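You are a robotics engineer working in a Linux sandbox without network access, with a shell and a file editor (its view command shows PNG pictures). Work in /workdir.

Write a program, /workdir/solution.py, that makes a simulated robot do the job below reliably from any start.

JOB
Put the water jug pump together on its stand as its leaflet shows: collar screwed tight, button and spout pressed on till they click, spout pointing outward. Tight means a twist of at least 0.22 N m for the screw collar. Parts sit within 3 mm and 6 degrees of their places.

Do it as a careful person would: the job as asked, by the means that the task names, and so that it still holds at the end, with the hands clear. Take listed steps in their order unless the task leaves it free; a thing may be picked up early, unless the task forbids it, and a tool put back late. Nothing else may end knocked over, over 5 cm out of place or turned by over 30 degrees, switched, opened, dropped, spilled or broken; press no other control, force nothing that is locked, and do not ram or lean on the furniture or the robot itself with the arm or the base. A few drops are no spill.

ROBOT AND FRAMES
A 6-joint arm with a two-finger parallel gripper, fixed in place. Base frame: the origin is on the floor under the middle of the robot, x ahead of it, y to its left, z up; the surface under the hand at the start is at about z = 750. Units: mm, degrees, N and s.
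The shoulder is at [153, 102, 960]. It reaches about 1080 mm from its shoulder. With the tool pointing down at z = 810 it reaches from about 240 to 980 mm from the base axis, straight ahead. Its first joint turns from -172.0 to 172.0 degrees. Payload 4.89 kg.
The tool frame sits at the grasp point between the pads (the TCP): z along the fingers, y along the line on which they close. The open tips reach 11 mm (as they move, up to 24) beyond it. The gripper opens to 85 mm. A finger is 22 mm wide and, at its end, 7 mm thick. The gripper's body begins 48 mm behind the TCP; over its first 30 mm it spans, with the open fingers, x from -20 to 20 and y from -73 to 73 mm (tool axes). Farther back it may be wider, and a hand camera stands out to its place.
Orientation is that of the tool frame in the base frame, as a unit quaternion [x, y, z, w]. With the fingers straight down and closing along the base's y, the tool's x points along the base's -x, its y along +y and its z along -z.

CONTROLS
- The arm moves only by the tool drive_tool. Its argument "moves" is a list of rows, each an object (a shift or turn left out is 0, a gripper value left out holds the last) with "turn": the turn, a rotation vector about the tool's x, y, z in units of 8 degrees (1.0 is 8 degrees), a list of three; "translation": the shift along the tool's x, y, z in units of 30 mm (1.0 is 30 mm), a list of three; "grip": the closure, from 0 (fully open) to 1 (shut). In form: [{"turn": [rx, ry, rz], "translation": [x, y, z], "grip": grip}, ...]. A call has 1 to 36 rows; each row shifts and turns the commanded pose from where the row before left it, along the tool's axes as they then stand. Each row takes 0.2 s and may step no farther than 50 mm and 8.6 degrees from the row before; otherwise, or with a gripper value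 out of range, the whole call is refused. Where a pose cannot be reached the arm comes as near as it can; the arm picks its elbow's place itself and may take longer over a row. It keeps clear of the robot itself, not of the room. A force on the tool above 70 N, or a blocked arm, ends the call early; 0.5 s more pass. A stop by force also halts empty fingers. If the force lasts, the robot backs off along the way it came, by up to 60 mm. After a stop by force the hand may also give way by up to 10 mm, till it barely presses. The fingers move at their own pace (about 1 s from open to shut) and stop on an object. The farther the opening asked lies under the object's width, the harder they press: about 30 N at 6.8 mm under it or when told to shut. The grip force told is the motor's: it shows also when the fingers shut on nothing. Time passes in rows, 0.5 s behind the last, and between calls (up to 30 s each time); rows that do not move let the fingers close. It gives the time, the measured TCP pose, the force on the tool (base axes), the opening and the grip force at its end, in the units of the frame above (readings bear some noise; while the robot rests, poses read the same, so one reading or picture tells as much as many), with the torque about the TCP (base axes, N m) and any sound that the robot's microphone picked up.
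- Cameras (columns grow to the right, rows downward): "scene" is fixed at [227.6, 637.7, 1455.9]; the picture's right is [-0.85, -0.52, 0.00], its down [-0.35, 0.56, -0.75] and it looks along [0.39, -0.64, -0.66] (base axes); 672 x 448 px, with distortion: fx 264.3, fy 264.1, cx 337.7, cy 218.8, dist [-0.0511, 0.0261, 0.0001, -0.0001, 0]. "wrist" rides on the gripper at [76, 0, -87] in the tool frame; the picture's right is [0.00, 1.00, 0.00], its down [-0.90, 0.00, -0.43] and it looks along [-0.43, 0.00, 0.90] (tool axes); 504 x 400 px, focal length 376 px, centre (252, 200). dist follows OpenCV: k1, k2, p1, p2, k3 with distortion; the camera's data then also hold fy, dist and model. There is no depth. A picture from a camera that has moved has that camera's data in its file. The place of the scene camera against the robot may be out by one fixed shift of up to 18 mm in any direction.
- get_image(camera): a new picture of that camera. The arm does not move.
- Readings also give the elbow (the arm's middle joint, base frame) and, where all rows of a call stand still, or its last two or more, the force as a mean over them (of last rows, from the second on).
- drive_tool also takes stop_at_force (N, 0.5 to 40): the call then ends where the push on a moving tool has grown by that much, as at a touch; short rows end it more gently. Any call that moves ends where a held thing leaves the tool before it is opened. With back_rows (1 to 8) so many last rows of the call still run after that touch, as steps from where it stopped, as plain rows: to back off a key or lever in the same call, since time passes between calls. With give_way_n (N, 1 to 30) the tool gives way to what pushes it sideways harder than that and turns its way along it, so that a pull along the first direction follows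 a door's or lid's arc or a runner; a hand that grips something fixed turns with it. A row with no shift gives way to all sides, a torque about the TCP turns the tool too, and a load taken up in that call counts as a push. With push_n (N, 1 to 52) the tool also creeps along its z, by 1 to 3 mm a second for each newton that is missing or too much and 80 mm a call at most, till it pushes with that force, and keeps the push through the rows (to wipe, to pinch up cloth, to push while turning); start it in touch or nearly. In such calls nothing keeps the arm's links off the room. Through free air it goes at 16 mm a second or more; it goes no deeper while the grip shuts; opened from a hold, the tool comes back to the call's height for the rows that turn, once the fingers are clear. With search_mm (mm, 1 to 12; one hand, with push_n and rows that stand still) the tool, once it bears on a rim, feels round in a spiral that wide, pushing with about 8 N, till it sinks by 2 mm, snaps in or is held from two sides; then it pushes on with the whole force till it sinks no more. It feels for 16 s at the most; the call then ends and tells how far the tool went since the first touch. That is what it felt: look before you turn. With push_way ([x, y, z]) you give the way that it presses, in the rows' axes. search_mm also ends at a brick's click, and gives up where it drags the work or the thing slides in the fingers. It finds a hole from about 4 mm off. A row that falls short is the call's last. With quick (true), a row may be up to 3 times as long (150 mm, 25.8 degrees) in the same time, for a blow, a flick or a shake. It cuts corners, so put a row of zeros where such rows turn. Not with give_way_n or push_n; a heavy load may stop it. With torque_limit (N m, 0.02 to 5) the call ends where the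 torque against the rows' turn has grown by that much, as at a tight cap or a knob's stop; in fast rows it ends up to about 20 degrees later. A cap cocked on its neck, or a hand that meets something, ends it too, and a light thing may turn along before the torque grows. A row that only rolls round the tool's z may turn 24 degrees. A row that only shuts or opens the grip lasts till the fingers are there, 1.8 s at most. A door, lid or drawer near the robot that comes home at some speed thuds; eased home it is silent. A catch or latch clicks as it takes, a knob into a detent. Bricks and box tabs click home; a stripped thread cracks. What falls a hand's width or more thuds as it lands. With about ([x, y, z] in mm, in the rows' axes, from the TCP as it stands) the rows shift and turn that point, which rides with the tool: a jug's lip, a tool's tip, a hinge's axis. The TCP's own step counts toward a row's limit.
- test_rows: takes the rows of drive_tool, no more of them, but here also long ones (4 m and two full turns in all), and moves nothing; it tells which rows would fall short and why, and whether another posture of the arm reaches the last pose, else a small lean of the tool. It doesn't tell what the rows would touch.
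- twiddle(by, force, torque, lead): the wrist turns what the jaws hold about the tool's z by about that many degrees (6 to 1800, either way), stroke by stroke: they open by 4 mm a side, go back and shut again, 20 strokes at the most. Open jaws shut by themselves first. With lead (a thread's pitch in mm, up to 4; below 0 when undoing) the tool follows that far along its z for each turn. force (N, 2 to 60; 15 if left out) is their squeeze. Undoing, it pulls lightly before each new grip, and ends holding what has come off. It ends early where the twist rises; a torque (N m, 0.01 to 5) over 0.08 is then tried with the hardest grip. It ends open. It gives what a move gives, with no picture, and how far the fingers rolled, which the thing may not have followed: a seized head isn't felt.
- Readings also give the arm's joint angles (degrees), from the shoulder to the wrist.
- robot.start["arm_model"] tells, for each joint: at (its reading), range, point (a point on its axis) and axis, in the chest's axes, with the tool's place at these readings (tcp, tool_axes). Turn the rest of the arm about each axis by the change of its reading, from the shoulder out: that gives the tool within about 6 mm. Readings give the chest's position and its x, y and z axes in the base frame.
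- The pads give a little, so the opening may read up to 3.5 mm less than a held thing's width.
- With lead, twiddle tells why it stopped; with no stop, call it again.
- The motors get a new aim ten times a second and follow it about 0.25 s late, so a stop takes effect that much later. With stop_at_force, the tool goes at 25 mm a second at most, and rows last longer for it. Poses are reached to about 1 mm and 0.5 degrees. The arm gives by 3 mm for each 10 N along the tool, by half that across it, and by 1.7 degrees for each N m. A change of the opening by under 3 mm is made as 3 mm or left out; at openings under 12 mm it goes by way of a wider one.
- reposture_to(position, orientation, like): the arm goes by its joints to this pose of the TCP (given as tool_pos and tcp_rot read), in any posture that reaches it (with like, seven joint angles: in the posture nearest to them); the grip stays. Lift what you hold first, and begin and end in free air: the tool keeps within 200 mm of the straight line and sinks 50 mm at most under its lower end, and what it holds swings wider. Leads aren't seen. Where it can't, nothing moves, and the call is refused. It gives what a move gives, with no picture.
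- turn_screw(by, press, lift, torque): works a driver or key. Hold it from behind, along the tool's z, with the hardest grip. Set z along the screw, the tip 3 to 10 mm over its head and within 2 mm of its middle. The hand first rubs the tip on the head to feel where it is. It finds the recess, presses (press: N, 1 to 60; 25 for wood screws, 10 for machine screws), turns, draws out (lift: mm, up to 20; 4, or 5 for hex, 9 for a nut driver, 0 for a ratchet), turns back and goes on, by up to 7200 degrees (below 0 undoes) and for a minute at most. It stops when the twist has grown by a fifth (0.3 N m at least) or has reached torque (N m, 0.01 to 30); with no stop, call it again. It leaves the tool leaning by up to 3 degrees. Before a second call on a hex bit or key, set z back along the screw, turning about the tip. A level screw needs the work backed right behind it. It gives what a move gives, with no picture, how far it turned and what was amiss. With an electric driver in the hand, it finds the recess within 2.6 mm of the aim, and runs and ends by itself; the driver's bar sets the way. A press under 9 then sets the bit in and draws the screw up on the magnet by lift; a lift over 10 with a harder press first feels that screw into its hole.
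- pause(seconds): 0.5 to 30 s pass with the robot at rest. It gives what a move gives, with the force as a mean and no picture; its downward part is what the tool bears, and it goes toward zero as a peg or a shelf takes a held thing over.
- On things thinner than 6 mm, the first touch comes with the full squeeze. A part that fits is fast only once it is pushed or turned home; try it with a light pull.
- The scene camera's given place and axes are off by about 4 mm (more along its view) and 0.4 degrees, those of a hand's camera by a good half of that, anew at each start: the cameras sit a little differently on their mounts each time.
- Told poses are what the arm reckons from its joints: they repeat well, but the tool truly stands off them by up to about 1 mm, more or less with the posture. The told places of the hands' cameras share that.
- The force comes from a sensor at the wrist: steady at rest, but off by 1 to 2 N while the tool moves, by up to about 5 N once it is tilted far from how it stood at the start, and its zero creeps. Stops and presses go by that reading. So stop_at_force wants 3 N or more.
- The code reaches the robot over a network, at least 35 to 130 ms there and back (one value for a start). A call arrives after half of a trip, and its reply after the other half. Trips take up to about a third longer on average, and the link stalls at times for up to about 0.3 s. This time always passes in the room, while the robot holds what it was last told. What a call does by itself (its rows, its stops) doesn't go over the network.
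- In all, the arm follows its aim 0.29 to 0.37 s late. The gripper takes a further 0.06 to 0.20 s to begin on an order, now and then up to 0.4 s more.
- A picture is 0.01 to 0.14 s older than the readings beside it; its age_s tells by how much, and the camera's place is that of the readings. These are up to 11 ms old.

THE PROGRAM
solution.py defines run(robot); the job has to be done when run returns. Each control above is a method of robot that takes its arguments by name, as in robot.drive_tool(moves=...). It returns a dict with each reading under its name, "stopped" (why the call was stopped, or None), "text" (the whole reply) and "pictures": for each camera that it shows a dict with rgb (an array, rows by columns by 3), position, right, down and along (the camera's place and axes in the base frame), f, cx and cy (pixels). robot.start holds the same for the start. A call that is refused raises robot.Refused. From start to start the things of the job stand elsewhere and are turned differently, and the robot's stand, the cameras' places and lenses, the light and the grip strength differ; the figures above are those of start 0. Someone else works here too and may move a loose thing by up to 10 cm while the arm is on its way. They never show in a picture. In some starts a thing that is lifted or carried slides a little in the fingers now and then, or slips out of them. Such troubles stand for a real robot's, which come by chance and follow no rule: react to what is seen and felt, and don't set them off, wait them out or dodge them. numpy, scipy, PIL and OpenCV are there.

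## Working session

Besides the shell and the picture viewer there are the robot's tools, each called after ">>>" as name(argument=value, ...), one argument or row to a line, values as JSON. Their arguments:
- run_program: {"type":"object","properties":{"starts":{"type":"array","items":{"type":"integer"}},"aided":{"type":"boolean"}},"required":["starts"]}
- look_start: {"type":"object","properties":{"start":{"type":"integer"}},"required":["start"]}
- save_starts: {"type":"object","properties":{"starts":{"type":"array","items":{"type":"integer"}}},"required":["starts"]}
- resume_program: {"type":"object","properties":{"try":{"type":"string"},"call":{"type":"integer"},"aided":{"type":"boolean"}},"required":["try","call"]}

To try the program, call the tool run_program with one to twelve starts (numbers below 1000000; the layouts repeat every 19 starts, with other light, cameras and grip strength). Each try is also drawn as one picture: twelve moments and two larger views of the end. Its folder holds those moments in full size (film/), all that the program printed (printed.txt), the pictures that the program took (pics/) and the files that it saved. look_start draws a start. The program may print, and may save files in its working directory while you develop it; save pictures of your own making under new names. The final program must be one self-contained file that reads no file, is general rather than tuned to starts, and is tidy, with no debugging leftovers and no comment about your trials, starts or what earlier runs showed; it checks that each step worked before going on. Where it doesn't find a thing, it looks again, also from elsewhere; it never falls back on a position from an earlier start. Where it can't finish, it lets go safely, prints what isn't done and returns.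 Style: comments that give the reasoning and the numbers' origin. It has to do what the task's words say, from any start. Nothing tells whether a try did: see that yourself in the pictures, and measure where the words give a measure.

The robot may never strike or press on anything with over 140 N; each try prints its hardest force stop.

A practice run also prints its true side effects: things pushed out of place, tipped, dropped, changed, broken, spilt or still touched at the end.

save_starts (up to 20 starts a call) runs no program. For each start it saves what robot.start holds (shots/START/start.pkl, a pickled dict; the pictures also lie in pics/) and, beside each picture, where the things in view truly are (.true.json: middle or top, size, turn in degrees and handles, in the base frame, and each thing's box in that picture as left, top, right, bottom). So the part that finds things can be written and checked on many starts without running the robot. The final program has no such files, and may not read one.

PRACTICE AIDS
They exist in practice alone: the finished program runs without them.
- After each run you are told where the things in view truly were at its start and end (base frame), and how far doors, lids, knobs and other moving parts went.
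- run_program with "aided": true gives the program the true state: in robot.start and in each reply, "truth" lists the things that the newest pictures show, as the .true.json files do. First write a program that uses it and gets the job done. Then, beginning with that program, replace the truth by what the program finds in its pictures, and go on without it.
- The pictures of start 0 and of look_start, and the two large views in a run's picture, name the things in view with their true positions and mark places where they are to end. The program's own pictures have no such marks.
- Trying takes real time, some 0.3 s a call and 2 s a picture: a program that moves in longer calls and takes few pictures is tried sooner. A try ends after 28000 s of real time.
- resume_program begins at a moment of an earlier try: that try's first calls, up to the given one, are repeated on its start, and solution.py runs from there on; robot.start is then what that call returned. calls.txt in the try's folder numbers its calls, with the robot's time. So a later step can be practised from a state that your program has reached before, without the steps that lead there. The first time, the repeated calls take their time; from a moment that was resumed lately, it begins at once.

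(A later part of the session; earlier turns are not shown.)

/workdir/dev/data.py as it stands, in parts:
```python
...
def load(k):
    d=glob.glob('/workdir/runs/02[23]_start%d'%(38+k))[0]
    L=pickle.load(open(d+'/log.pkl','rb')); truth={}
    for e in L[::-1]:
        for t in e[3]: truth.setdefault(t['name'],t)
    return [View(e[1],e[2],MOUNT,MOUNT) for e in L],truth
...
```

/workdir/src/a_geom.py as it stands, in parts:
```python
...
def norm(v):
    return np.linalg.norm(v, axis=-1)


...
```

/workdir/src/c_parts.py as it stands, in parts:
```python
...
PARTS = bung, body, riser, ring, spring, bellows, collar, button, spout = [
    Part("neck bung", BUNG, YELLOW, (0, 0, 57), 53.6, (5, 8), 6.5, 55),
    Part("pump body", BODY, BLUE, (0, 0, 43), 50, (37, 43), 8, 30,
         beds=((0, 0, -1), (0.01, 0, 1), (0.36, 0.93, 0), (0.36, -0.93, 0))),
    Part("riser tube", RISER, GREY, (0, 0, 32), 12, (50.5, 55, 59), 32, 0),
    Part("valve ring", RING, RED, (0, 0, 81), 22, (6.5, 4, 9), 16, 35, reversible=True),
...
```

```bash
cd /workdir && cat src/d_hand.py src/e_vision.py
```

```text
# ---------------------------------------------------------------------------
# The robot's own shape and reach.
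# ---------------------------------------------------------------------------
DOWN = np.diag([-1.0, 1.0, -1.0])  # fingers down, camera towards the robot
FULL_GAP = 85.3
SHOULDER = np.array([60.0, 0.0, 960.0])  # where the first two joint axes cross (arm_model)
UPPER_ARM, FOREARM, SIDE_STEP, WRIST, HAND = 425.0, 392.0, 133.9, 100.0, 242.0  # link lengths (arm_model)


def tip_reach(gap):
    """How far the tips reach beyond the TCP: they swing on 55 mm links, 24 mm out when shut, 11 when open."""
    return 24.2 - 55 + np.sqrt(55 ** 2 - (gap / 2 - 7) ** 2)


def hand_boxes(gap):
    """The hand as boxes in the tool frame: low corners, high corners, and the room each wants round it.
    The sizes are the data sheet's and those seen in pictures. The two pads come first, the camera last."""
    tip, y = tip_reach(gap), gap / 2
    finger = [(11, y, y + 7.5, tip - 38, tip, 0.5),
              (8, y + 7, y + 16, tip - 20, tip - 8, 0.5),
              (9, y + 7, y + 23, tip - 38, tip - 20, 1),
              (19, max(7, y - 1), y + 32, tip - 52, tip - 38, 1),
              (20, max(7, y / 2 + 3), min(y + 44, 73), -50, tip - 52, 1)]
    boxes = [(-x, min(s * y0, s * y1), z0, x, max(s * y0, s * y1), z1, room)
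             for x, y0, y1, z0, z1, room in finger for s in (1, -1)]
    boxes += [(-20, -73, -90, 20, 73, -48, 1),
              (-39, -45, -195, 39, 45, -78, 3),
              (-62, -18, -140, -39, 18, -80, 3),
              (39, -26, -135, 110, 26, -70, 4)]
    boxes = np.array(boxes, float)
    return boxes[:, :3], boxes[:, 3:6], boxes[:, 6]


def posture(tcp):
    """For a tool pose: the angles of turret, pitch, side tilt and roll, and points along the wrist and
    forearm. None where the arm, elbow up, does not get there with some travel to spare."""
    along = tcp[:3, 2]
    wrist = tcp[:3, 3] - HAND * along - SHOULDER
    if norm(wrist[:2]) < 200:
        return None
    turret = heading(wrist) - np.degrees(np.arcsin(SIDE_STEP / norm(wrist[:2])))
    out = np.array([np.cos(np.radians(turret)), np.sin(np.radians(turret)), 0])
    side = np.array([-out[1], out[0], 0])
    link = unit(np.cross(along, side))
    end = wrist - WRIST * link - SIDE_STEP * side
    span = norm(end)
    roll = heading((-link @ tcp[:3, 0], link @ tcp[:3, 1]))
    tilt = np.degrees(np.arcsin(along @ side))
    # Tilted by over 45 degrees towards the forearm, the camera meets it.
    if not (230 < span < UPPER_ARM + FOREARM - 8 and abs(roll) < 168 and -44 < tilt < 68 and end @ out > 60):
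        return None
    reach = (span ** 2 + UPPER_ARM ** 2 - FOREARM ** 2) / (2 * span)
    elbow = (reach * end + np.sqrt(UPPER_ARM ** 2 - reach ** 2) * np.cross(end, side)) / span
    if elbow @ out < (-80 if turret > 15 else -230):  # the robot's mast stands behind it on the right
        return None
    points = [wrist + 30 * along, wrist - 20 * along, wrist - WRIST * link + 10 * side,
              end + 60 * side, end, 0.75 * end + 0.25 * elbow, 0.5 * (end + elbow)]
    angles = turret, heading((link @ out, link[2])), tilt, roll
    return np.array(angles), SHOULDER + np.array(points)


def attitude(turret, pitch, tilt, roll):
    """The tool's orientation from the angles of posture()."""
    return spin(EZ * turret) @ spin(-EY * pitch) @ spin(EX * tilt) @ DOWN @ spin(EZ * roll)


def outward(point):
    """The heading from the robot's turret to a point."""
    return heading(point - SHOULDER)


# ---------------------------------------------------------------------------
# Seeing: shapes are fitted to the edges in pictures of the hand camera.
# ---------------------------------------------------------------------------
def camera_of(picture):
    axes = np.array([picture[k] for k in ("right", "down", "along")]).T
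    return pose(picture["position"], Rotation.from_matrix(axes).as_matrix())


def likeness(pixels, colour):
    """How well each pixel has this hue; 13 degrees in colour space cover the cameras' casts."""
    cosine = np.minimum(unit(pixels + 4) @ unit(np.array(colour, np.float32)), 1)
    return np.exp(-(np.degrees(np.arccos(cosine)) / 13) ** 4)


class View:
    """One picture with its camera, its colour slopes and the pixels that the fingers leave clear."""

    def __init__(self, picture, gap, told_mount, mount):
        self.rgb, self.f, self.gap = picture["rgb"], picture["f"], gap
        self.centre = np.array([picture["cx"], picture["cy"]]) - 0.5  # pixel middles lie at whole numbers
        self.tool = camera_of(picture) @ inv(told_mount)
        self.image = cv2.GaussianBlur(self.rgb.astype(np.float32), (0, 0), 0.7)
        self.image *= 128 / np.percentile(self.image, 60)
        self.slope = [cv2.Sobel(self.image, -1, 1 - k, k, scale=1 / 8) for k in (0, 1)]
        # The median slope is that of the grain; an edge counts half when it is 3 times as steep.
        self.faint = max(3 * float(np.median(norm(self.slope[0]))), 2.5)
        self.mount_at(mount)

    def mount_at(self, mount):
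        """Takes the camera to sit at this pose in the tool frame."""
        self.camera = self.tool @ mount
        self.clear = np.zeros(self.rgb.shape[:2], np.uint8)
        self.clear[2:-2, 2:-2] = 1
        for low, high, _ in list(zip(*hand_boxes(self.gap)))[:10]:
            self.paint(self.clear, apply(inv(mount), grid(*zip(low - 0.7, high + 0.7))))
        self.responses = {}

    def paint(self, mask, points):
        """Zeroes the convex patch that these points (camera's frame) cover."""
        uv = np.clip(self.pixels(points[points[:, 2] > 5]), -3000, 3000)
        if len(uv) > 2:
            cv2.fillConvexPoly(mask, cv2.convexHull(np.round(uv).astype(np.int32)), 0)

    def pixels(self, points):
        """Pixels of points given in the camera's frame."""
        return self.centre + self.f * points[..., :2] / np.maximum(points[..., 2:], 1.0)

    def cells(self, uv):
        """Rows and columns; what lies outside the picture goes to its border, which is never clear."""
        return (np.clip(uv[..., 1] + 0.5, 0, self.clear.shape[0] - 1).astype(int),
                np.clip(uv[..., 0] + 0.5, 0, self.clear.shape[1] - 1).astype(int))

    def shows(self, uv):
        return self.clear[self.cells(uv)] > 0

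    def hidden(self, points, others):
        """Which points (base frame) lie behind one of the other things."""
        hidden = np.zeros(len(points), bool)
        for other, where in others:
            hidden[~hidden] = other.hides(apply(inv(where), points[~hidden]), apply(inv(where), self.camera[:3, 3]))
        return hidden

    def edges(self, shape, place, others=()):
        """The visible outline of a shape at a place in the camera's frame: points, pixels, normals."""
        points, tangents = shape.outline(inv(place)[:3, 3])
        points, tangents = apply(place, points), tangents @ place[:3, :3].T
        uv = self.pixels(points)
        run = self.pixels(points + 0.1 * tangents) - uv
        keep = self.shows(uv) & (norm(run) > 0.03 * self.f / points[:, 2])  # not seen end on
        keep[keep] = ~self.hidden(apply(self.camera, points[keep]), others)
        return points[keep], uv[keep], unit(run[keep])[:, ::-1] * [1, -1]

    def across(self, uv, normals, offsets, thin):
        """How much of an edge (thin: of a line) lies at each offset along each normal."""
        nx, ny = normals[:, 0, None, None], normals[:, 1, None, None]

        def slopes(shifts):
            at = (uv[:, None, None] + shifts[:, None, None] * normals[:, None, None]
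                  + np.array([-1.5, 0, 1.5])[:, None] * (normals[:, ::-1] * [-1, 1])[:, None, None])
            at = at.astype(np.float32).reshape(len(uv), -1, 2)
            return np.array([cv2.remap(s, at, None, cv2.INTER_LINEAR).reshape(len(uv), -1, 3, 3).mean(2)
                             for s in self.slope])
        gx, gy = (slopes(offsets - 1.5) - slopes(offsets + 1.5)) / 2 if thin else slopes(offsets)
        return np.maximum(norm(gx * nx + gy * ny) - norm(gx * ny - gy * nx), 0)

    def match(self, uv, normals, reach, thin):
        """For each outline pixel the offset to the likeliest edge nearby, and how clear that is (0 to 1)."""
        offsets = np.arange(-reach - 1, reach + 1.01, 0.5)
        g = self.across(uv, normals, offsets, thin)
        before, mid, after = g[:, :-2], g[:, 1:-1], g[:, 2:]
        clarity = mid ** 2 / (mid ** 2 + self.faint ** 2) * ((mid >= before) & (mid > after))
        merit = clarity * mid ** 0.25 * np.exp(-(offsets[1:-1] / reach) ** 2 * 1.5)
        pick = np.arange(len(uv)), merit.argmax(1)
        bend = np.minimum(before[pick] - 2 * mid[pick] + after[pick], -1e-6)
        return offsets[1:-1][pick[1]] + np.clip(0.25 * (before - after)[pick] / bend, -0.3, 0.3), clarity[pick]

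    @cached_property
    def grain(self):
        """For each pixel how clear an edge runs through it, and twice the angle of its normal (radians)."""
        gx, gy = self.slope
        stretch, shear = (gx * gx - gy * gy).sum(2), 2 * (gx * gy).sum(2)
        power = np.hypot(stretch, shear)
        return power / (power + self.faint ** 2), np.arctan2(shear, stretch)

    def response(self, slack):
        """For eight directions: is there an edge within slack pixels that runs this way rather than any way?"""
        if slack not in self.responses:
            clarity, double = self.grain
            disc = cv2.getStructuringElement(cv2.MORPH_ELLIPSE, (2 * slack + 1,) * 2)
            maps = np.array([cv2.dilate(clarity * np.maximum(np.cos(double - k * np.pi / 4), 0) ** 2, disc)
                             for k in range(8)], np.float32)
            self.responses[slack] = (maps - 0.7 * maps.mean(0)) * self.clear
        return self.responses[slack]

    def cue(self, colour, free):
        """Where a thing may be: its colour or, for a colourless one, edges that run more than one way."""
        if colour != GREY:
            return cv2.GaussianBlur(likeness(self.image, colour) * free, (0, 0), 10)
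        clarity, double = self.grain
        weight = clarity ** 2 * free * cv2.erode(likeness(self.image, GREY), np.ones((5, 5)))
        total, stretch, shear = (cv2.GaussianBlur(weight * m, (0, 0), 12) for m in (1, np.cos(double), np.sin(double)))
        return total - 0.8 * np.hypot(stretch, shear)


def adjust(shape, views, place, spread, reaches=(8, 5, 3, 2, 2), others=()):
    """Least squares on the edges. place(x, view) is the shape's pose in that view's camera; x starts at 0
    with the given spread. Returns x, the share of the outline that lies on edges, and its count of points."""
    spread = np.array(spread, float)
    x = np.zeros(len(spread))
    for reach in reaches:
        rows, misses, clarity = [], [], []
        for view in views:
            now = place(x, view)
            points, uv, normals = view.edges(shape, now, others)
            if len(uv) < 8:
                continue
            own = apply(inv(now), points)
            rows.append(np.array([((view.pixels(apply(place(x + d, view), own)) - uv) * normals).sum(1) / 0.01
                                  for d in 0.01 * np.eye(len(x))]).T)
            miss, clear = view.match(uv, normals, reach, shape.thin)
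            misses.append(miss)
            clarity.append(clear)
        if not rows:
            return x, 0.0, 0
        rows, misses, clarity = map(np.concatenate, (rows, misses, clarity))
        step = np.zeros(len(x))
        for _ in range(5):
            # Neighbouring points err together, hence the factor 0.25 against the spread.
            weight = 0.25 * clarity / (1 + ((misses - rows @ step) / (0.3 * reach)) ** 2) / (0.3 * reach) ** 2
            step = np.linalg.solve(rows.T * weight @ rows + np.diag(spread ** -2.0),
                                   rows.T @ (weight * misses) - x / spread ** 2)
        x = x + step
    return x, float(np.mean(clarity * np.exp(-((misses - rows @ step) / 1.2) ** 2))), len(misses)


class Match:
    """A pose, and the share of the outline that lies on edges there. A thing that is there reaches
    0.5 to 0.9, one that is not about 0.15. Of two matches, the one with more outline weighs more."""

    def __init__(self, place=None, share=0.0, count=0):
        self.place, self.share, self.count = place, share, count
        self.merit = (share - 0.15) * count ** 0.3 if count else -1.0


def best(matches):
    return max(matches, key=lambda match: match.merit, default=Match())


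FREE = (6, 6, 6, 12, 12, 12)           # spreads of a fit: shifts along, then turns about, the thing's own axes
FLAT = (8, 8, 0.01, 0.01, 0.01, 5)     # a thing that stands flat on the table


def fit(shape, views, start, spread=FREE, **options):
    """The pose near start in which the shape fits the views best."""
    def nudged(x):
        return start @ pose(shape.middle + x[:3], spin(x[3:])) @ pose(-shape.middle)
    x, share, count = adjust(shape, views, lambda x, view: inv(view.camera) @ nudged(x), spread, **options)
    return Match(nudged(x), share, count)


def scan(shape, views, start, shifts, slack):
    """Tries the shape at start plus each of the shifts (base frame); gives the best score and its pose."""
    total, count = np.zeros(len(shifts)), np.zeros(len(shifts))
    for view in views:
        place = inv(view.camera) @ start
        points, tangents = shape.sketch(inv(place)[:3, 3])
        points = apply(place, points)
        run = view.pixels(points + tangents @ place[:3, :3].T) - view.pixels(points)
        way = np.round(np.arctan2(-run[:, 0], run[:, 1]) * 8 / np.pi).astype(int) % 8
        cells = view.cells(view.pixels(points + (shifts @ view.camera[:3, :3])[:, None]))
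        total += view.response(slack)[(way, *cells)].mean(1)
        count += view.clear[cells].mean(1)
    score = total / (count + 0.4)  # a glimpse of a corner must not win
    return score.max(), pose(shifts[score.argmax()]) @ start


def facing(views, point, radius):
    """The views in which something of a ball round the point can show."""
    def faces(view):
        p = apply(inv(view.camera), point)
        return p[2] > 30 and np.all(np.abs(p[:2]) < view.centre / view.f * p[2] + 0.7 * radius)
    return [view for view in views if faces(view)]


def scans(shape, views, starts, reach, step, ground=None):
    """Scans a square round each start pose; gives scores and poses, the best first.
    With ground, a function of points, each trial pose is set down on what lies under it."""
    square = grid(*[np.arange(-reach, reach + 0.1, step)] * 2)
    finds = []
    for start in starts:
        shifts = square
        if ground:
            skin = apply(start, shape.skin[::3])
            foot = skin[skin[:, 2] < skin[:, 2].min() + 1].mean(0)
            shifts = square + np.outer(ground(foot + square) - foot[2], EZ)
        seen = facing(views, apply(start, shape.middle), shape.radius + reach)
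        finds.append(scan(shape, seen, start, shifts, max(1, round(step / 3))))
    return sorted(finds, key=lambda find: -find[0])


def search(shape, views, starts, reach, step, others=(), keep=5):
    """For a large thing that stands flat: fits the most promising finds of a scan and gives them, the best first."""
    matches = [fit(shape, facing(views, apply(place, shape.middle), shape.radius), place, FLAT,
                   reaches=(step + 4, 8, 5, 3, 2, 2), others=others)
               for _, place in scans(shape, views, starts, reach, step)[:keep]]
    return sorted(matches, key=lambda match: -match.merit)


def tint(shape, views, place, colour, others=()):
    """The share of a shape's picture that has the colour."""
    points, values = apply(place, shape.skin[::1 + len(shape.skin) // 150]), [np.zeros(1)]
    for view in facing(views, apply(place, shape.middle), shape.radius):
        uv = view.pixels(apply(inv(view.camera), points))
        values.append(likeness(view.image[view.cells(uv[view.shows(uv) & ~view.hidden(points, others)])], colour))
    return float(np.concatenate(values).mean())


def spots(views, colour, points, others, count):
    """Those of the points where the views agree best that there is something which is not known yet."""
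    total, seen = np.zeros(len(points)), np.zeros(len(points))
    for view in views:
        free = view.clear.copy()
        for other, where in others:
            place = inv(view.camera) @ where
            if other in (STAND, BOARD):  # a part may lie on these, so only their edges are struck out
                free[view.cells(view.edges(other, place)[1])] = 0
            else:
                view.paint(free, apply(place, other.skin[::5]))
        free = cv2.erode(free, np.ones((9, 9), np.uint8))
        cells = view.cells(view.pixels(apply(inv(view.camera), points)))
        total += np.sqrt(np.maximum(view.cue(colour, free), 0))[cells] * free[cells]
        seen += free[cells]
    score, found = total / (seen + 0.5), []
    while len(found) < count and score.max() > 0.05:
        found.append(points[score.argmax()])
        score[norm((points - found[-1])[:, :2]) < 36] = 0
    return found
```

```bash
cd /workdir && cat src/f_bench.py src/g_arm.py dev/lib.py dev/data.py dev/t_find.py dev/collect.py
```

```text
# ---------------------------------------------------------------------------
# What is known of the things on the table.
# ---------------------------------------------------------------------------
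SURE = 0.36  # share of the outline from which a thing counts as seen; see Match


class Terrain:
    """The heights of things over the table, in 2 mm cells of the leaflet's frame."""
    CORNER, SIZE = np.array([-800, -950]), (800, 600)

    def __init__(self, leaflet, things):
        self.back = inv(leaflet)
        self.maps = {0: np.full(self.SIZE, TABLE, np.float32)}
        for shape, place in things:
            points = apply(place, shape.skin)
            np.maximum.at(self.maps[0], self.cells(points), points[:, 2])
        # The leaflet stands in front of a wall, in the middle of a table that is 1200 mm wide and ends at another.
        self.maps[0][:, (105 - self.CORNER[1]) // 2:] = self.maps[0][(575 - self.CORNER[0]) // 2:] = 3000

    def cells(self, points):
        xy = (points @ self.back[:2, :3].T + self.back[:2, 3] - self.CORNER) / 2
        return tuple(np.clip(xy[..., k], 0, self.SIZE[k] - 1).astype(int) for k in (0, 1))

    def height(self, points, side=2):
        """The highest thing within side mm of each point."""
        if side not in self.maps:
            self.maps[side] = cv2.dilate(self.maps[0], cv2.getStructuringElement(cv2.MORPH_ELLIPSE, (side + 1,) * 2))
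        return self.maps[side][self.cells(points)]

    def lack(self, points, side=2):
        """How far these points have to go up to be clear; below 0 they are clear by that much."""
        return float((self.height(points, side) - points[:, 2]).max())


def find_leaflet(view):
    """Searches 340 to 960 mm ahead of the camera; the leaflet faces the robot to within 36 degrees."""
    points = [view.camera[:3, 3] * [1, 1, 0] + spin(EZ * (heading(view.camera[:3, 2]) + aside)) @ [ahead, 0, TABLE]
              for ahead in (450, 650, 850) for aside in (-24, -8, 8, 24)]
    starts = [upright(p, outward(p) - 90 + yaw) for p in points for yaw in range(-36, 37, 6)]
    return best(match for match in search(LEAFLET, [view], starts, 112, 14)
                if tint(LEAFLET, [view], match.place, GREY) > 0.7)


class Bench:
    def __init__(self, leaflet):
        self.leaflet = leaflet
        self.boards, self.holders = [], []  # (shape, pose) each
        self.stand = None
        self.seated = {}                    # part: pose in the stand's frame
        self.loose = {}                     # part: pose in the base frame

    def pump(self):
        return [(part.shape, self.stand @ place) for part, place in self.seated.items()]

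    def plates(self):
        return self.boards + ([] if self.stand is None else [(STAND, self.stand)])

    def things(self, but=None):
        return ([(LEAFLET, self.leaflet)] + self.plates() + self.holders + self.pump()
                + [(part.shape, place) for part, place in self.loose.items() if part is not but])

    def terrain(self, but=None):
        return Terrain(self.leaflet, self.things(but))

    def screens(self, point, but=None):
        """The things near enough to hide something at this point."""
        return [(shape, place) for shape, place in self.things(but)
                if norm(apply(place, shape.middle) - point) < shape.radius + 110]

    def tiles(self, xs, ys, yaws):
        return [self.leaflet @ upright(point, yaw) for point in grid(xs, ys) for yaw in yaws]

    def find_stand(self, views, others=()):
        """Searches the table in front of the leaflet; the plate looks nearly the same half a turn round."""
        first = search(STAND, views, self.tiles((-300, -100, 100, 300), (-430, -230), np.arange(0, 180, 7.5)),
                       100, 8, others, keep=3)[0]
        middle = pose(STAND.middle)
        turned = first.place @ middle @ upright((0, 0, 0), 180) @ inv(middle)
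        return best([first, fit(STAND, views, turned, FLAT, others=others)])

    def find_boards(self, views):
        self.boards, self.holders = [], []
        tiles = self.tiles(range(-400, 401, 200), (-430, -230), np.arange(0, 90, 7.5))
        others = self.things()
        for match in search(BOARD, views, tiles, 100, 8, others, keep=10):
            if len(self.boards) == 2 or match.share < SURE or any(norm(match.place[:2, 3] - place[:2, 3]) < 150 for _, place in self.plates()):
                continue
            self.boards.append((BOARD, match.place))
            holder, shape = max(((fit(shape, views, match.place @ upright((0, 0, 0), yaw) @ pose(at),
                                      (2, 2, 0.01, 0.01, 0.01, 0.01), reaches=(4, 2, 2)), shape)
                                 for at, shape in HOLDERS for yaw in (0, 90, 180, 270)), key=lambda pair: pair[0].merit)
            self.holders.append((shape, holder.place))

    def find(self, part, views, points=None):
        """Looks for a part, lying any way, round the given points or else anywhere on the table."""
        shape = part.shape
        if points is None:
            everywhere = apply(self.leaflet, grid(range(-570, 571, 6), range(-760, 100, 6), (15, 45)))
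            points = [place[:3, 3] + 55 * EZ for _, place in self.holders if part is spout]
            points += spots(views, part.colour, everywhere, self.things(part), 24 if part.colour == GREY else 4)
        ground = Terrain(self.leaflet, self.plates()).height
        reach = 4 * round((0.55 * shape.radius + 8) / 4)
        found, top = Match(), 0.2
        for point in points:
            starts = [pose(point, rest) @ pose(-shape.middle) for rest in part.rests]
            for score, place in scans(shape, views, starts, reach, 4, ground)[:6]:
                top = max(top, score)
                if score > 0.8 * top:
                    found = best([found, self.judge(part, views, place)])
            if found.share > 0.5 and top > 0.3:
                break
        return found

    def judge(self, part, views, start, **options):
        """Fits a loose part; no match if it has the wrong colour or lies in something else."""
        middle = apply(start, part.shape.middle)
        others = self.screens(middle, part)
        views = facing(views, middle, part.shape.radius)
        match = fit(part.shape, views, start, others=others, **options)
        skin = apply(match.place, part.shape.skin[::4])
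        inside = max([shape.holds(apply(inv(place), skin)).mean() for shape, place in others] + [0])
        if inside > 0.15 or skin[:, 2].min() < TABLE - 5 or tint(part.shape, views, match.place, part.colour, others) < 0.5:
            return Match()
        if part.reversible and tilt_of(match.place) > 90:
            match.place = match.place @ pose(2 * part.shape.middle * EZ, spin(EX * 180))
        return match

    def find_parts(self, views):
        """Large and coloured parts first, since what is found is struck out for the rest."""
        self.loose = {}
        for part in (body, collar, bung, button, ring, spout, bellows, spring, riser):
            if part not in self.seated:
                match = self.find(part, views)
                if match.share > SURE:
                    self.loose[part] = match.place

# ---------------------------------------------------------------------------
# The arm.
# ---------------------------------------------------------------------------
def between(a, b, share):
    return pose(a[:3, 3] + share * (b[:3, 3] - a[:3, 3]), a[:3, :3] @ spin(share * turn_of(inv(a) @ b)))


class Arm:
    def __init__(self, robot):
        self.robot, self.reply = robot, robot.start
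        self.aim = self.tcp  # rows count from the commanded pose, so it is tracked here

    @property
    def tcp(self):
        return pose(self.reply["tool_pos"], Rotation.from_quat(self.reply["tcp_rot"]).as_matrix())

    @property
    def gap(self):
        return self.reply["finger_gap"]

    @property
    def force(self):
        return np.array(self.reply["wrist_force"])

    def rows(self, path, step, turn=8.0):
        rows, last = [], self.aim
        for goal in path:
            start = last
            count = int(max(norm(goal[:3, 3] - start[:3, 3]) / step, norm(turn_of(inv(start) @ goal)) / turn)) + 1
            for i in range(count):
                now = between(start, goal, (i + 1) / count)
                change = inv(last) @ now
                rows.append({"translation": (change[:3, 3] / 30).tolist(), "turn": (turn_of(change) / 8).tolist()})
                last = now
        return rows

    def drive(self, rows, **options):
        self.reply = self.robot.drive_tool(moves=rows, **options)
        for row in rows:
            self.aim = self.aim @ pose(np.multiply(row.get("translation", [0, 0, 0]), 30),
                                       spin(np.multiply(row.get("turn", [0, 0, 0]), 8)))
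        off = inv(self.aim) @ self.tcp
        if self.reply["stopped"] or norm(off[:3, 3]) > 2.5 or norm(turn_of(off)) > 1:
            self.aim = self.tcp
        return not self.reply["stopped"]

    def move(self, *path, step=45.0, turn=8.0, **options):
        rows = self.rows(path, step, turn)
        return all(self.drive(rows[i:i + 36], **options) for i in range(0, len(rows), 36))

    def open_to(self, gap):
        self.drive([{"grip": float(np.clip(1 - gap / FULL_GAP, 0, 1))}])

import glob,pickle,json,time,sys,os
for _f in sorted(glob.glob('/workdir/src/[a-z]_*.py')): exec(compile(open(_f).read(),_f,'exec'))
def overlay(view,items,sc=3,pad=12,others=(),gamma=0.75):
    pts=[view.edges(s,inv(view.camera)@T,others)[1] for s,T in items]
    allp=np.concatenate(pts)
    if not len(allp): return np.zeros((50,50,3),np.uint8)
    lo=np.maximum(allp.min(0)-pad,0).astype(int); hi=(allp.max(0)+pad).astype(int)
    im=view.rgb[lo[1]:hi[1],lo[0]:hi[0],::-1]
    im=cv2.resize((255*(im/255.)**gamma).astype(np.uint8),None,fx=sc,fy=sc,interpolation=cv2.INTER_CUBIC)
    for k,uv in enumerate(pts):
        for p in uv: cv2.circle(im,tuple(np.round(((p-lo+0.5)*sc-0.5)*8).astype(int)),8,[(0,255,0),(255,0,255),(0,255,255)][k%3],-1,cv2.LINE_AA,3)
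    return im[::-1,::-1].copy()
def sheet(ims,out,W=1900):
    rows=[[]]
    for i in ims:
        if sum(j.shape[1] for j in rows[-1])+i.shape[1]>W and rows[-1]: rows.append([])
        rows[-1].append(i)
    R=[]
    for r in rows:
        h=max(i.shape[0] for i in r); x=np.hstack([np.pad(i,((0,h-i.shape[0]),(0,0),(0,0))) for i in r]); R.append(x)
    w=max(r.shape[1] for r in R)
    cv2.imwrite(out,np.vstack([np.pad(r,((0,0),(0,w-r.shape[1]),(0,0))) for r in R]))
np.set_printoptions(precision=2,suppress=True,linewidth=160)
exec(open('/workdir/dev/lib.py').read())
MOUNT=pose((77.05,-0.15,-86.25),np.array([[0,1,0],[-0.9024,0,-0.4309],[-0.4309,0,0.9024]]).T)
def load(k):
    d=glob.glob('/workdir/runs/02[23]_start%d'%(38+k))[0]
    L=pickle.load(open(d+'/log.pkl','rb')); truth={}
    for e in L[::-1]:
        for t in e[3]: truth.setdefault(t['name'],t)
    return [View(e[1],e[2],MOUNT,MOUNT) for e in L],truth
def calibrate(V,T):
    x,sh,n=adjust(STAND,V,lambda x,v: inv(v.tool@MOUNT@pose(x[4:7],spin(x[7:])))@T@upright(x[:3],x[3]),[3,3,.3,3,2,2,2,.3,.3,.3])
    return MOUNT@pose(x[4:7],spin(x[7:])),T@upright(x[:3],x[3]),sh
def err(part,place,t):
    c=apply(place,part.shape.middle); return '%s %.0f,%.0f t%d/%d'%(part.name.split()[1][:4],norm((c-t['centre'])[:2]),(c-t['centre'])[2],tilt_of(place),t['tilt'])
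def bench(k):
    V,tr=load(k); lf,st,mount,bo,ho,lo=pickle.load(open('/tmp/bench%d.pkl'%k,'rb'))
    b=Bench(lf); b.stand=st; b.boards=[(BOARD,p) for p in bo[:2]]; b.holders=[(HOLDERS[0 if t else 1][1],p) for t,p in ho[:2]]
    b.loose={p:lo[p.name] for p in PARTS if p.name in lo}
    for v in V: v.mount_at(mount)
    return b,V,tr
exec(open('/workdir/dev/data.py').read())
for k in eval(sys.argv[1]):
    V,tr=load(k); t0=time.time(); t=tr['pump leaflet']
    b=Bench(fit(LEAFLET,V[:15],upright((*t['centre'][:2],750),t['yaw']),FLAT).place)
    S=V[5:15]; m=b.find_stand(S); t1=time.time()
    m2=b.find_stand(V[15:16]); md=pose(STAND.middle); mount,b.stand,sh=max((calibrate(V[15:],m2.place@md@upright((0,0,0),y)@inv(md)) for y in (0,180)),key=lambda r:r[2])
    for v in V: v.mount_at(mount)
    if 0: print(k,'stand %.2f %.2f %.2f'%(m.share,m2.share,sh),'err',(apply(b.stand,STAND.middle)-tr['pump stand']['centre'])[:2].round(1),round(wrap(heading(b.stand[:3,0])-tr['pump stand']['yaw']),1),'mount',(mount-MOUNT)[:3,3].round(1),end=' ')
    t2=time.time(); b.find_boards(S); t3=time.time()
    if 0: print('boards',[(int(min(norm(p[:2,3]-tr[n]['centre'][:2]) for n in ('pump parts board','spout board') if n in tr)),int(s.bounds[1,2])) for (_,p),(s,_) in zip(b.boards,b.holders)])
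    out=[]
    for part in (body, collar, bung, button, ring, spout, bellows, spring, riser):
        m=b.find(part,S)
        if m.share>SURE: b.loose[part]=m.place
        out.append((err(part,m.place,tr[part.name]) if m.count and part.name in tr else part.name+' NONE')+' %.2f'%m.share)
    print(k,'%.2f'%sh,' | '.join(out),'times %.0f %.0f %.0f'%(t1-t0,t3-t2,time.time()-t3),flush=True)
    pickle.dump((b.leaflet,b.stand,mount,[p for _,p in b.boards],[(int(s.bounds[1,2])>35,p) for s,p in b.holders],{p.name:T for p,T in b.loose.items()}),open('/tmp/bench%d.pkl'%k,'wb'))
import pickle
MOUNT=pose((77.05,-0.15,-86.25),np.array([[0,1,0],[-0.9024,0,-0.4309],[-0.4309,0,0.9024]]).T)
def sight(point,distance,turn=0,lean=0):
    R=spin(EZ*outward(point))@spin(-EY*lean)@spin(EZ*turn)@DOWN
    return pose(point,R)@pose(-apply(MOUNT,distance*unit(np.array([0,-0.1,1.]))))
def glide(a,goal):
    A,B=posture(a.aim)[0],posture(goal)[0]; p,q=a.aim[:3,3]-SHOULDER,goal[:3,3]-SHOULDER
    path=[]
    for s in np.linspace(0,1,6)[1:]:
        az=heading(p)+s*wrap(heading(q)-heading(p)); r=norm(p[:2])*(1-s)+s*norm(q[:2])
        path.append(pose(SHOULDER+spin(EZ*az)@[r,0,p[2]*(1-s)+s*q[2]],attitude(*(A+s*(B-A)))))
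    if not a.move(*path): print('STOP',a.reply['stopped'])
def run(robot):
    a=Arm(robot); log=[]; truth={t['name']:t for t in robot.start['truth']}
    def look(tag):
        r=robot.get_image(camera='wrist'); truth.update({t['name']:t for t in r['truth']}); log.append((tag,r['pictures']['wrist'],a.gap,r['truth']))
    az=outward(a.tcp[:3,3])
    for d in (0,-45,-90,45,90):
        glide(a,pose(SHOULDER+spin(EZ*az)@[330,0,290],spin(EZ*(az+d))@spin(-EY*50)@DOWN)@pose((0,0,HAND))); look('first')
    F=upright((*truth['pump stand']['centre'][:2],750),truth['pump spout']['yaw']+90)@pose((228,0,0))
    for x,ys in ((-335,(400,200,0,-200,-400)),(-150,(-380,-190,0,190,380))):
        for y in ys:
            P=apply(F,(x,y,0))
            for lean in (0,10,20,30,40):
                G=sight(P,390,0,lean)
                if posture(G): break
            glide(a,G); look('survey')
    t=truth['pump stand']; T=upright((*t['centre'][:2],750),t['yaw'])@pose((-15.2,0,0))
    glide(a,sight(T[:3,3]+[0,0,200],200))
    for d,y in ((300,0),(190,0),(190,65),(190,-65)):
        glide(a,sight(T[:3,3]+[0,0,50],d,y)); look('cal')
    print(truth.get('pump leaflet'))
    pickle.dump(log,open('log.pkl','wb'))
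```

```bash
cd /workdir && ls runs | tail -30; ls shots | head -30; ls /tmp/bench*.pkl | wc -l; cat dev/proto.py dev/p3.py dev/p4.py dev/p5.py dev/p6.py; ls pics | head -50
```

```text
017_start14
018_start14
019_start18
019_start7
020_start18
020_start7
021_start19
021_start20
021_start21
022_start38
022_start39
022_start40
022_start41
022_start42
022_start43
022_start44
022_start45
022_start46
022_start47
023_start48
023_start49
023_start50
023_start51
023_start52
023_start53
023_start54
023_start55
023_start56
024_start48
025_start48
0
1
10
11
12
13
14
15
16
17
18
2
3
4
5
6
7
8
9
19
import pickle
np.set_printoptions(precision=2,suppress=True,linewidth=160)
MOUNT=pose((77.05,-0.15,-86.25),np.array([[0,1,0],[-0.9024,0,-0.4309],[-0.4309,0,0.9024]]).T)
class Lost(Exception): pass
class P:
    def __init__(s,robot):
        s.r=robot; s.a=Arm(robot); s.cal=np.eye(4); s.log=[]
        s.truth={t['name']:t for t in robot.start.get('truth',[])}
    def look(s,tag=''):
        r=s.r.get_image(camera='wrist'); v=View(r['pictures']['wrist']); v.camera=v.told@s.cal
        s.truth.update({t['name']:t for t in r.get('truth',[])})
        s.log.append((tag,r['pictures']['wrist'],s.a.gap,s.cal)); return v
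    def tool(s,at,yaw=0): return pose(at,spin(EZ*yaw)@DOWN)
    def say(s,tag): r=s.a.reply; print(tag,s.a.tcp[:3,3],'F',r['wrist_force'],'T',r['ft_torque'],'gap',r['finger_gap'],r['gripper_force'],r['stopped'],[l for l in r['text'].split('\n') if not any(l.startswith(k) for k in ('clock','tool_pos','tcp_rot','wrist_f','ft_t','finger','gripper','joint','elbow','chest','stopped'))])
    def up(s,z=960): T=s.a.aim.copy(); T[2,3]=z; s.a.move(T)
    def calibrate(s):
        t=s.truth['pump stand']; T=upright((*t['centre'][:2],750),t['yaw'])@pose((-15.2,0,0))
        V=[]
        s.a.move(s.tool(T[:3,3]+[0,0,220]))
        for h,y in ((220,0),(125,0),(125,80),(125,-80)):
            s.a.move(s.tool(T[:3,3]+[0,0,h],y)); V.append(s.look('cal'))
        x,sh=adjust(STAND,V,lambda x,v: inv(v.told@pose(x[4:7],spin(x[7:])))@T@upright(x[:3],x[3]),[3,3,.3,3,2,2,2,.3,.3,.3])
        s.cal=pose(x[4:7],spin(x[7:])); s.stand=T@upright(x[:3],x[3]); print('cal',x,sh,s.stand[:3,3])
    def locate(s,name,shape,h,off=(0,0,0),yaws=(0,)):
        for k in range(4):
            t=s.truth[name]; c=np.array(t['centre'],float)
            s.a.move(s.tool((c[0],c[1],960)))
            s.look(); t=s.truth[name]; c=np.array(t['centre'],float)
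            V=[]
            for y in (50,0):
                s.a.move(s.tool(c+[0,0,h/2+60],y)); V.append(s.look(name))
            if norm(np.array(s.truth[name]['centre'])-c)<2: break
            print('moved',name); s.up()
        T,sh=max((fit(shape,V,upright(c,t['yaw']+y)@pose(np.array(off)-[0,0,h/2]),spread=(2,2,1,1,1,10),reaches=(5,3,2,2)) for y in yaws),key=lambda r:r[1])
        print(name,T[:3,3],tilt_of(T),sh); return T
    def pick(s,T,ztip,width,yaw=0,x=0,open_=None,squeeze=8):
        G=s.tool(apply(T,[x,0,ztip])+[0,0,tip_reach(width)],yaw)
        s.a.open_to(open_ or min(85,width+16))
        s.a.move(pose((0,0,50))@G); s.a.move(G,stop_at_force=5); s.say('at')
        s.a.open_to(width-squeeze); s.say('grip')
        held=inv(s.a.tcp)@T
        s.a.move(pose((0,0,30))@G,step=10); s.up(1000); s.say('lifted')
        return held
    def inhand(s,shape,held,tag):
        v=s.look(tag); tool=v.told@inv(MOUNT)
        T,sh=fit(shape,[v],tool@held,spread=(1,.5,1,1,3,2),reaches=(5,3,2,2))
        d=inv(held)@inv(tool)@T; print('inhand',d[:3,3],turn_of(d),sh)
        return inv(tool)@T
    def seat(s,held,z,above,yaw=0,x=0,force=6,keyed=False,over=4):
        goal=s.stand@pose((x,0,z))
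        if not keyed:
            G=s.tool((0,0,0),yaw); R=swing((G@held)[:3,2],EZ)@(G@held)[:3,:3]; goal=pose(goal[:3,3],R)
        G=goal@inv(held)
        H=pose((0,0,above))@G; U=H.copy(); U[2,3]=max(1000,H[2,3])
        s.a.move(U,H); s.look('above')
        if s.a.reply['gripper_force']<5 or s.a.reply['stopped']: s.say('LOST'); s.a.open_to(85); s.look('lost'); raise Lost
        s.a.move(pose((0,0,-over))@G,step=3,stop_at_force=force); s.say('seat')
        print('part z',(s.a.tcp@held)[2,3]-s.stand[2,3],'xy',(inv(s.stand)@s.a.tcp@held)[:2,3]); s.look('seated')
    def press(s,n,rows=6,**k):
        s.a.drive([{}]*rows,push_n=n,**k); s.say('push%d'%n); s.a.aim=s.a.tcp
    def release(s,by,name):
        s.a.open_to(s.a.gap+by); s.say('open'); s.a.move(pose((0,0,60))@s.a.aim,step=10); s.a.open_to(85); s.look('after'); print('TRUE',s.truth[name]); s.up(1000)
def run(robot):
    s=P(robot)
    try: job(s)
    finally: pickle.dump(s.log,open('log.pkl','wb'))
def job(s):
    a=s.a; s.calibrate(); s.up(); sy=heading(s.stand[:3,0]); Z=[44]
    def bung():
        T=s.locate('neck bung',BUNG,16); h=s.pick(T,8.5,53.5); h=s.inhand(BUNG,h,'bung held')
        s.seat(h,57.3,25,yaw=sy+180); s.press(15); print((a.tcp@h)[2,3]-750); s.release(8,'neck bung')
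    def body():
        T=s.locate('pump body',BODY,57,(-21,0,0)); h=s.pick(T,37,50,yaw=wrap(heading(T[:3,0])+180)); h=s.inhand(BODY,h,'body held')
        s.seat(h,40,45,keyed=True); s.press(15); print((a.tcp@h)[2,3]-750); s.release(8,'pump body')
        Z[0]=s.truth['pump body']['centre'][2]-28.5-750
    def riser():
        zb=Z[0]
        T=s.locate('riser tube',RISER,68); h=s.pick(T,60,12); h=s.inhand(RISER,h,'riser held')
        s.seat(h,zb+34-45.6,75); s.press(6); print((a.tcp@h)[2,3]-750); s.release(4,'riser tube')
    def ring():
        zb=Z[0]
        T=s.locate('valve ring',RING,14); h=s.pick(T,8,22); h=s.inhand(RING,h,'ring held')
        s.seat(h,zb+49.5,25,over=0)
        if a.reply['stopped']: s.press(8,search_mm=3); print((a.tcp@h)[2,3]-750-zb)
        s.release(5,'valve ring')
        a.open_to(14); G=s.tool(s.stand[:3,3]+[0,0,zb+51+24]); a.move(pose((0,0,25))@G); a.move(pose((0,0,-2))@G,step=3,stop_at_force=8); s.say('ringpush'); s.press(10); s.look('ringpush'); print(s.truth['valve ring'],a.tcp[2,3]-24-750-zb); s.up(1000)
    def spring():
        zb=Z[0]
        T=s.locate('pump spring',SPRING,65); h=s.pick(T,40,29); h=s.inhand(SPRING,h,'spring held')
        s.seat(h,zb+34,35); s.release(8,'pump spring')
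    def bellows():
        zb=Z[0]
        T=s.locate('pump bellows',BELLOWS,64); h=s.pick(T,30,41); h=s.inhand(BELLOWS,h,'bellows held')
        s.seat(h,zb+51,60); s.press(8); print((a.tcp@h)[2,3]-750-zb); s.release(8,'pump bellows')
    def collar():
        zb=Z[0]
        T=s.locate('screw collar',COLLAR,20); h=s.pick(T,10,57.6); h=s.inhand(COLLAR,h,'collar held')
        s.seat(h,zb+42,85); s.press(8); print((a.tcp@h)[2,3]-750-zb)
        print(s.stand,zb,h,s.cal)
    for f in (bung,body,riser,ring,spring,bellows,collar):
        for k in range(3):
            try: f(); break
            except Lost: pass
def job(s):
    a=s.a; s.say('begin'); C=np.array([654.4,97.85,0])
    def tr(): s.look('tw'); print('   ',[(s.truth[k]['centre'],s.truth[k]['yaw']) for k in ('screw collar','pump body','pump stand')])
    a.open_to(68); z=750+96+19.2
    stop=False
    for k in range(9):
        a.move(s.tool(C+[0,0,z],0)); a.move(s.tool(C+[0,0,z],88)); a.open_to(50); s.say('grip')
        a.drive([{'turn':[0,0,1.5]}]*15,push_n=4,torque_limit=0.12); s.say('stroke'); print('   yaw',heading(-a.tcp[:3,0])); tr()
        if a.reply['stopped']: break
        a.aim=a.tcp; a.open_to(68)
    a.aim=a.tcp
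    for k in range(22):
        a.drive([{'turn':[0,0,0.25]}]); s.say('step'); print('   yaw',heading(-a.tcp[:3,0])); tr()
        if abs(a.reply['ft_torque'][2])>0.9: break
def job(s):
    a=s.a; s.say('begin')
    s.stand=upright((654.23,97.85,749.87),-96.5); s.cal=pose((0.75,3.39,-4.89),spin(np.array([0.01,0.07,-0.05])))
    s.truth.update({'press button':dict(centre=[458,-87,759],yaw=0),'pump spout':dict(centre=[670,-199,808],yaw=-90)})
    s.release(10,'screw collar')
    def tr(n): s.look('tw'); print('   ',[(s.truth[k]['centre'],s.truth[k]['yaw'],s.truth[k]['tilt']) for k in (n,'pump bellows','pump body','pump stand')])
    T=s.locate('press button',BUTTON,19); h=s.pick(T,3,49.2); h=s.inhand(BUTTON,h,'button held')
    s.seat(h,148,20,over=6); tr('press button')
    for n in (4,8,12,16,20,25,30,35,40):
        s.press(n); print((a.tcp@h)[2,3]-750); tr('press button')
    s.release(8,'press button')
    T=s.locate('pump spout',SPOUT,90,(-33,0,0)); h=s.pick(T,35.5,10.5,yaw=wrap(heading(T[:3,0])+180),open_=34); h=s.inhand(SPOUT,h,'spout held')
    s.seat(h,43+40.8-15,25,x=64.8,keyed=True); tr('pump spout')
    for n in (4,8,12,16,20,25,30,35,40):
        s.press(n); print((a.tcp@h)[2,3]-750); tr('pump spout')
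    s.release(14,'pump spout')
def job(s):
    a=s.a; s.say('begin')
    s.stand=upright((654.23,97.85,749.87),-96.5); s.cal=pose((0.75,3.39,-4.89),spin(np.array([0.01,0.07,-0.05])))
    s.truth.update({'pump spout':dict(centre=[670,-199,808],yaw=-90)})
    def tr(n): s.look('tw'); print('   ',[(s.truth[k]['centre'],s.truth[k]['yaw'],s.truth[k]['tilt']) for k in (n,'pump bellows','pump body','pump stand') if k in s.truth])
    s.up(1000); a.open_to(85)
    T=s.locate('pump spout',SPOUT,90,(-33,0,0)); h=s.pick(T,35.5,10.5,yaw=wrap(heading(T[:3,0])),open_=34); h=s.inhand(SPOUT,h,'spout held'); tr('pump spout')
    s.seat(h,43+40.8-15,25,x=64.8,keyed=True,force=3); tr('pump spout')
    for n in (2,4,8,12,16,20,25,30,35,40):
        s.press(n); print((a.tcp@h)[2,3]-750); tr('pump spout')
        if 'heard' in a.reply['text']: break
    s.release(14,'pump spout'); tr('pump spout')
a.png
b.png
c.png
log.png
o.png
```

View /workdir/start0/pics/000_scene.png

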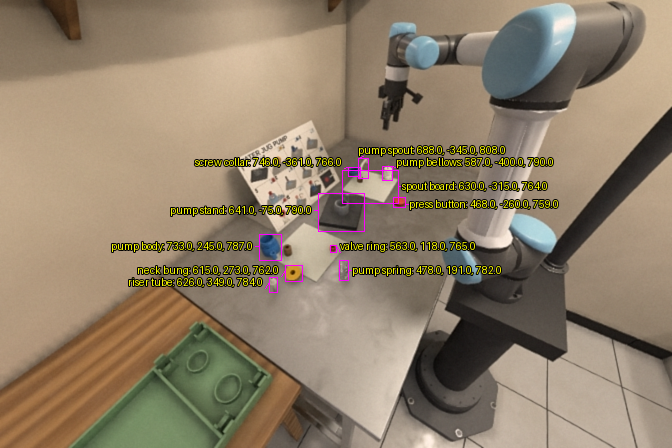

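```bash
cd /workdir && cat > dev/t_lay.py <<'E'
exec(open('/workdir/dev/data.py').read())
for k in range(19):
    d=glob.glob('/workdir/runs/02[23]_start%d'%(38+k))[0]
    L=pickle.load(open(d+'/log.pkl','rb')); tr={}
    for e in L[::-1]:
        for t in e[3]: tr.setdefault(t['name'],t)
    s=tr['pump stand']
    print(k,'stand',np.round(s['centre'][:2]),round(s['yaw']),'leaf',np.round(tr['pump leaflet']['centre'][:2]),round(tr['pump leaflet']['yaw']),' '.join('%s:r%d,z%d,t%d'%(p.name.split()[1][:3],norm(np.array(tr[p.name]['centre'][:2])-[60,0]),tr[p.name]['centre'][2]-750,tr[p.name]['tilt']) for p in PARTS if p.name in tr))
E
OMP_NUM_THREADS=1 python3 dev/t_lay.py
```

```text
0 stand [641. -75.] -71 leaf [875. -60.] -92 bun:r618,z12,t16 bod:r716,z37,t10 tub:r664,z34,t0 rin:r516,z15,t0 spr:r459,z32,t0 bel:r661,z40,t0 col:r775,z16,t12 but:r483,z9,t0 spo:r716,z58,t2
1 stand [686.  79.] -98 leaf [893.  68.] -90 bun:r474,z8,t0 bod:r703,z36,t0 tub:r540,z34,t0 rin:r496,z7,t0 spr:r928,z32,t0 bel:r424,z32,t0 col:r660,z14,t9 but:r887,z9,t0 spo:r684,z58,t2
2 stand [ 700. -170.] -95 leaf [ 967. -185.] -93 bun:r477,z8,t0 bod:r581,z30,t10 tub:r791,z34,t0 rin:r703,z15,t0 spr:r761,z40,t0 bel:r749,z40,t0 col:r644,z10,t0 but:r800,z17,t0 spo:r840,z58,t2
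3 stand [650.  76.] -87 leaf [857.  67.] -87 bun:r596,z14,t25 bod:r503,z28,t0 tub:r832,z34,t0 rin:r662,z15,t0 spr:r441,z32,t0 bel:r430,z32,t0 col:r539,z15,t11 but:r387,z9,t0 spo:r651,z58,t2
4 stand [ 694. -215.] -88 leaf [ 914. -219.] -89 bun:r693,z8,t0 bod:r469,z31,t9 tub:r618,z42,t0 rin:r860,z7,t0 spr:r466,z32,t0 bel:r537,z32,t0 col:r835,z10,t0 but:r652,z9,t0 spo:r824,z58,t2
5 stand [675.  45.] -90 leaf [915.  14.] -87 bun:r782,z8,t0 bod:r548,z36,t0 tub:r515,z34,t0 rin:r791,z7,t0 spr:r888,z32,t0 bel:r597,z40,t0 col:r482,z10,t0 but:r838,z9,t0 spo:r731,z58,t2
6 stand [742.  71.] -103 leaf [974.  66.] -90 bun:r750,z16,t0 bod:r663,z36,t0 tub:r942,z34,t0 rin:r730,z15,t0 spr:r950,z32,t0 bel:r765,z40,t0 col:r638,z18,t0 but:r520,z9,t0 spo:r744,z58,t2
7 stand [731. 333.] -37 leaf [845. 503.] -45 bun:r510,z8,t0 bod:r575,z33,t9 tub:r794,z34,t0 rin:r673,z7,t0 spr:r715,z40,t0 bel:r758,z40,t0 col:r693,z14,t9 but:r592,z9,t0 spo:r913,z58,t2
8 stand [631. -27.] -96 leaf [878.   3.] -91 bun:r406,z8,t0 bod:r625,z36,t0 tub:r674,z42,t0 rin:r593,z7,t0 spr:r455,z32,t0 bel:r643,z40,t0 col:r481,z10,t0 but:r644,z17,t0 spo:r704,z58,t2
9 stand [757. -37.] -98 leaf [1022.  -44.] -87 bun:r975,z8,t0 bod:r575,z28,t0 tub:r584,z34,t0 rin:r847,z12,t34 spr:r517,z32,t0 bel:r885,z22,t96 col:r502,z10,t0 but:r696,z17,t0 spo:r807,z58,t2
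10 stand [552. 544.] -45 leaf [704. 715.] -42 bun:r943,z8,t0 bod:r682,z36,t0 tub:r1022,z34,t0 rin:r837,z15,t0 spr:r769,z32,t0 bel:r553,z32,t0 col:r660,z18,t16 but:r725,z17,t19 spo:r819,z58,t2
11 stand [646. -25.] -97 leaf [878. -22.] -90 bun:r685,z8,t0 bod:r415,z28,t0 tub:r528,z42,t0 rin:r766,z7,t0 spr:r637,z40,t0 bel:r606,z40,t0 col:r502,z15,t10 but:r671,z9,t0 spo:r701,z58,t2
12 stand [625.  -5.] -90 leaf [870. -10.] -88 bun:r654,z13,t16 bod:r398,z28,t0 tub:r693,z34,t0 rin:r674,z7,t0 spr:r416,z32,t0 bel:r576,z40,t0 col:r452,z10,t0 but:r583,z17,t0 spo:r683,z58,t2
13 stand [613.  83.] -84 leaf [866. 104.] -93 bun:r593,z14,t22 bod:r559,z36,t0 tub:r714,z34,t0 rin:r414,z7,t0 spr:r821,z32,t0 bel:r657,z32,t0 col:r530,z18,t0 but:r461,z9,t0 spo:r641,z58,t2
14 stand [652.  84.] -96 leaf [876.  87.] -91 bun:r815,z8,t0 bod:r572,z36,t0 tub:r468,z34,t0 rin:r791,z7,t0 spr:r466,z32,t0 bel:r522,z40,t0 col:r404,z10,t0 but:r407,z9,t0 spo:r641,z58,t2
15 stand [702. 122.] -98 leaf [923. 151.] -90 bun:r897,z8,t0 bod:r564,z31,t10 tub:r877,z34,t0 rin:r784,z7,t0 spr:r726,z40,t0 bel:r560,z40,t0 col:r793,z10,t0 but:r586,z17,t0 spo:r651,z58,t2
16 stand [629. -81.] -92 leaf [848. -69.] -92 bun:r407,z8,t0 bod:r411,z28,t0 tub:r643,z42,t0 rin:r645,z7,t0 spr:r690,z40,t0 bel:r794,z32,t0 col:r485,z14,t9 but:r682,z17,t0 spo:r702,z58,t2
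17 stand [725.  -5.] -90 leaf [965. -22.] -91 bun:r719,z16,t0 bod:r628,z33,t8 tub:r784,z42,t0 rin:r758,z7,t0 spr:r527,z32,t0 bel:r712,z40,t0 col:r630,z15,t11 but:r597,z9,t0 spo:r792,z58,t2
18 stand [606.  75.] -92 leaf [867.  73.] -89 bun:r817,z8,t0 bod:r691,z36,t0 tub:r401,z34,t0 rin:r515,z11,t29 spr:r683,z32,t0 bel:r700,z32,t68 col:r586,z18,t0 but:r524,z9,t0 spo:r641,z58,t2
```

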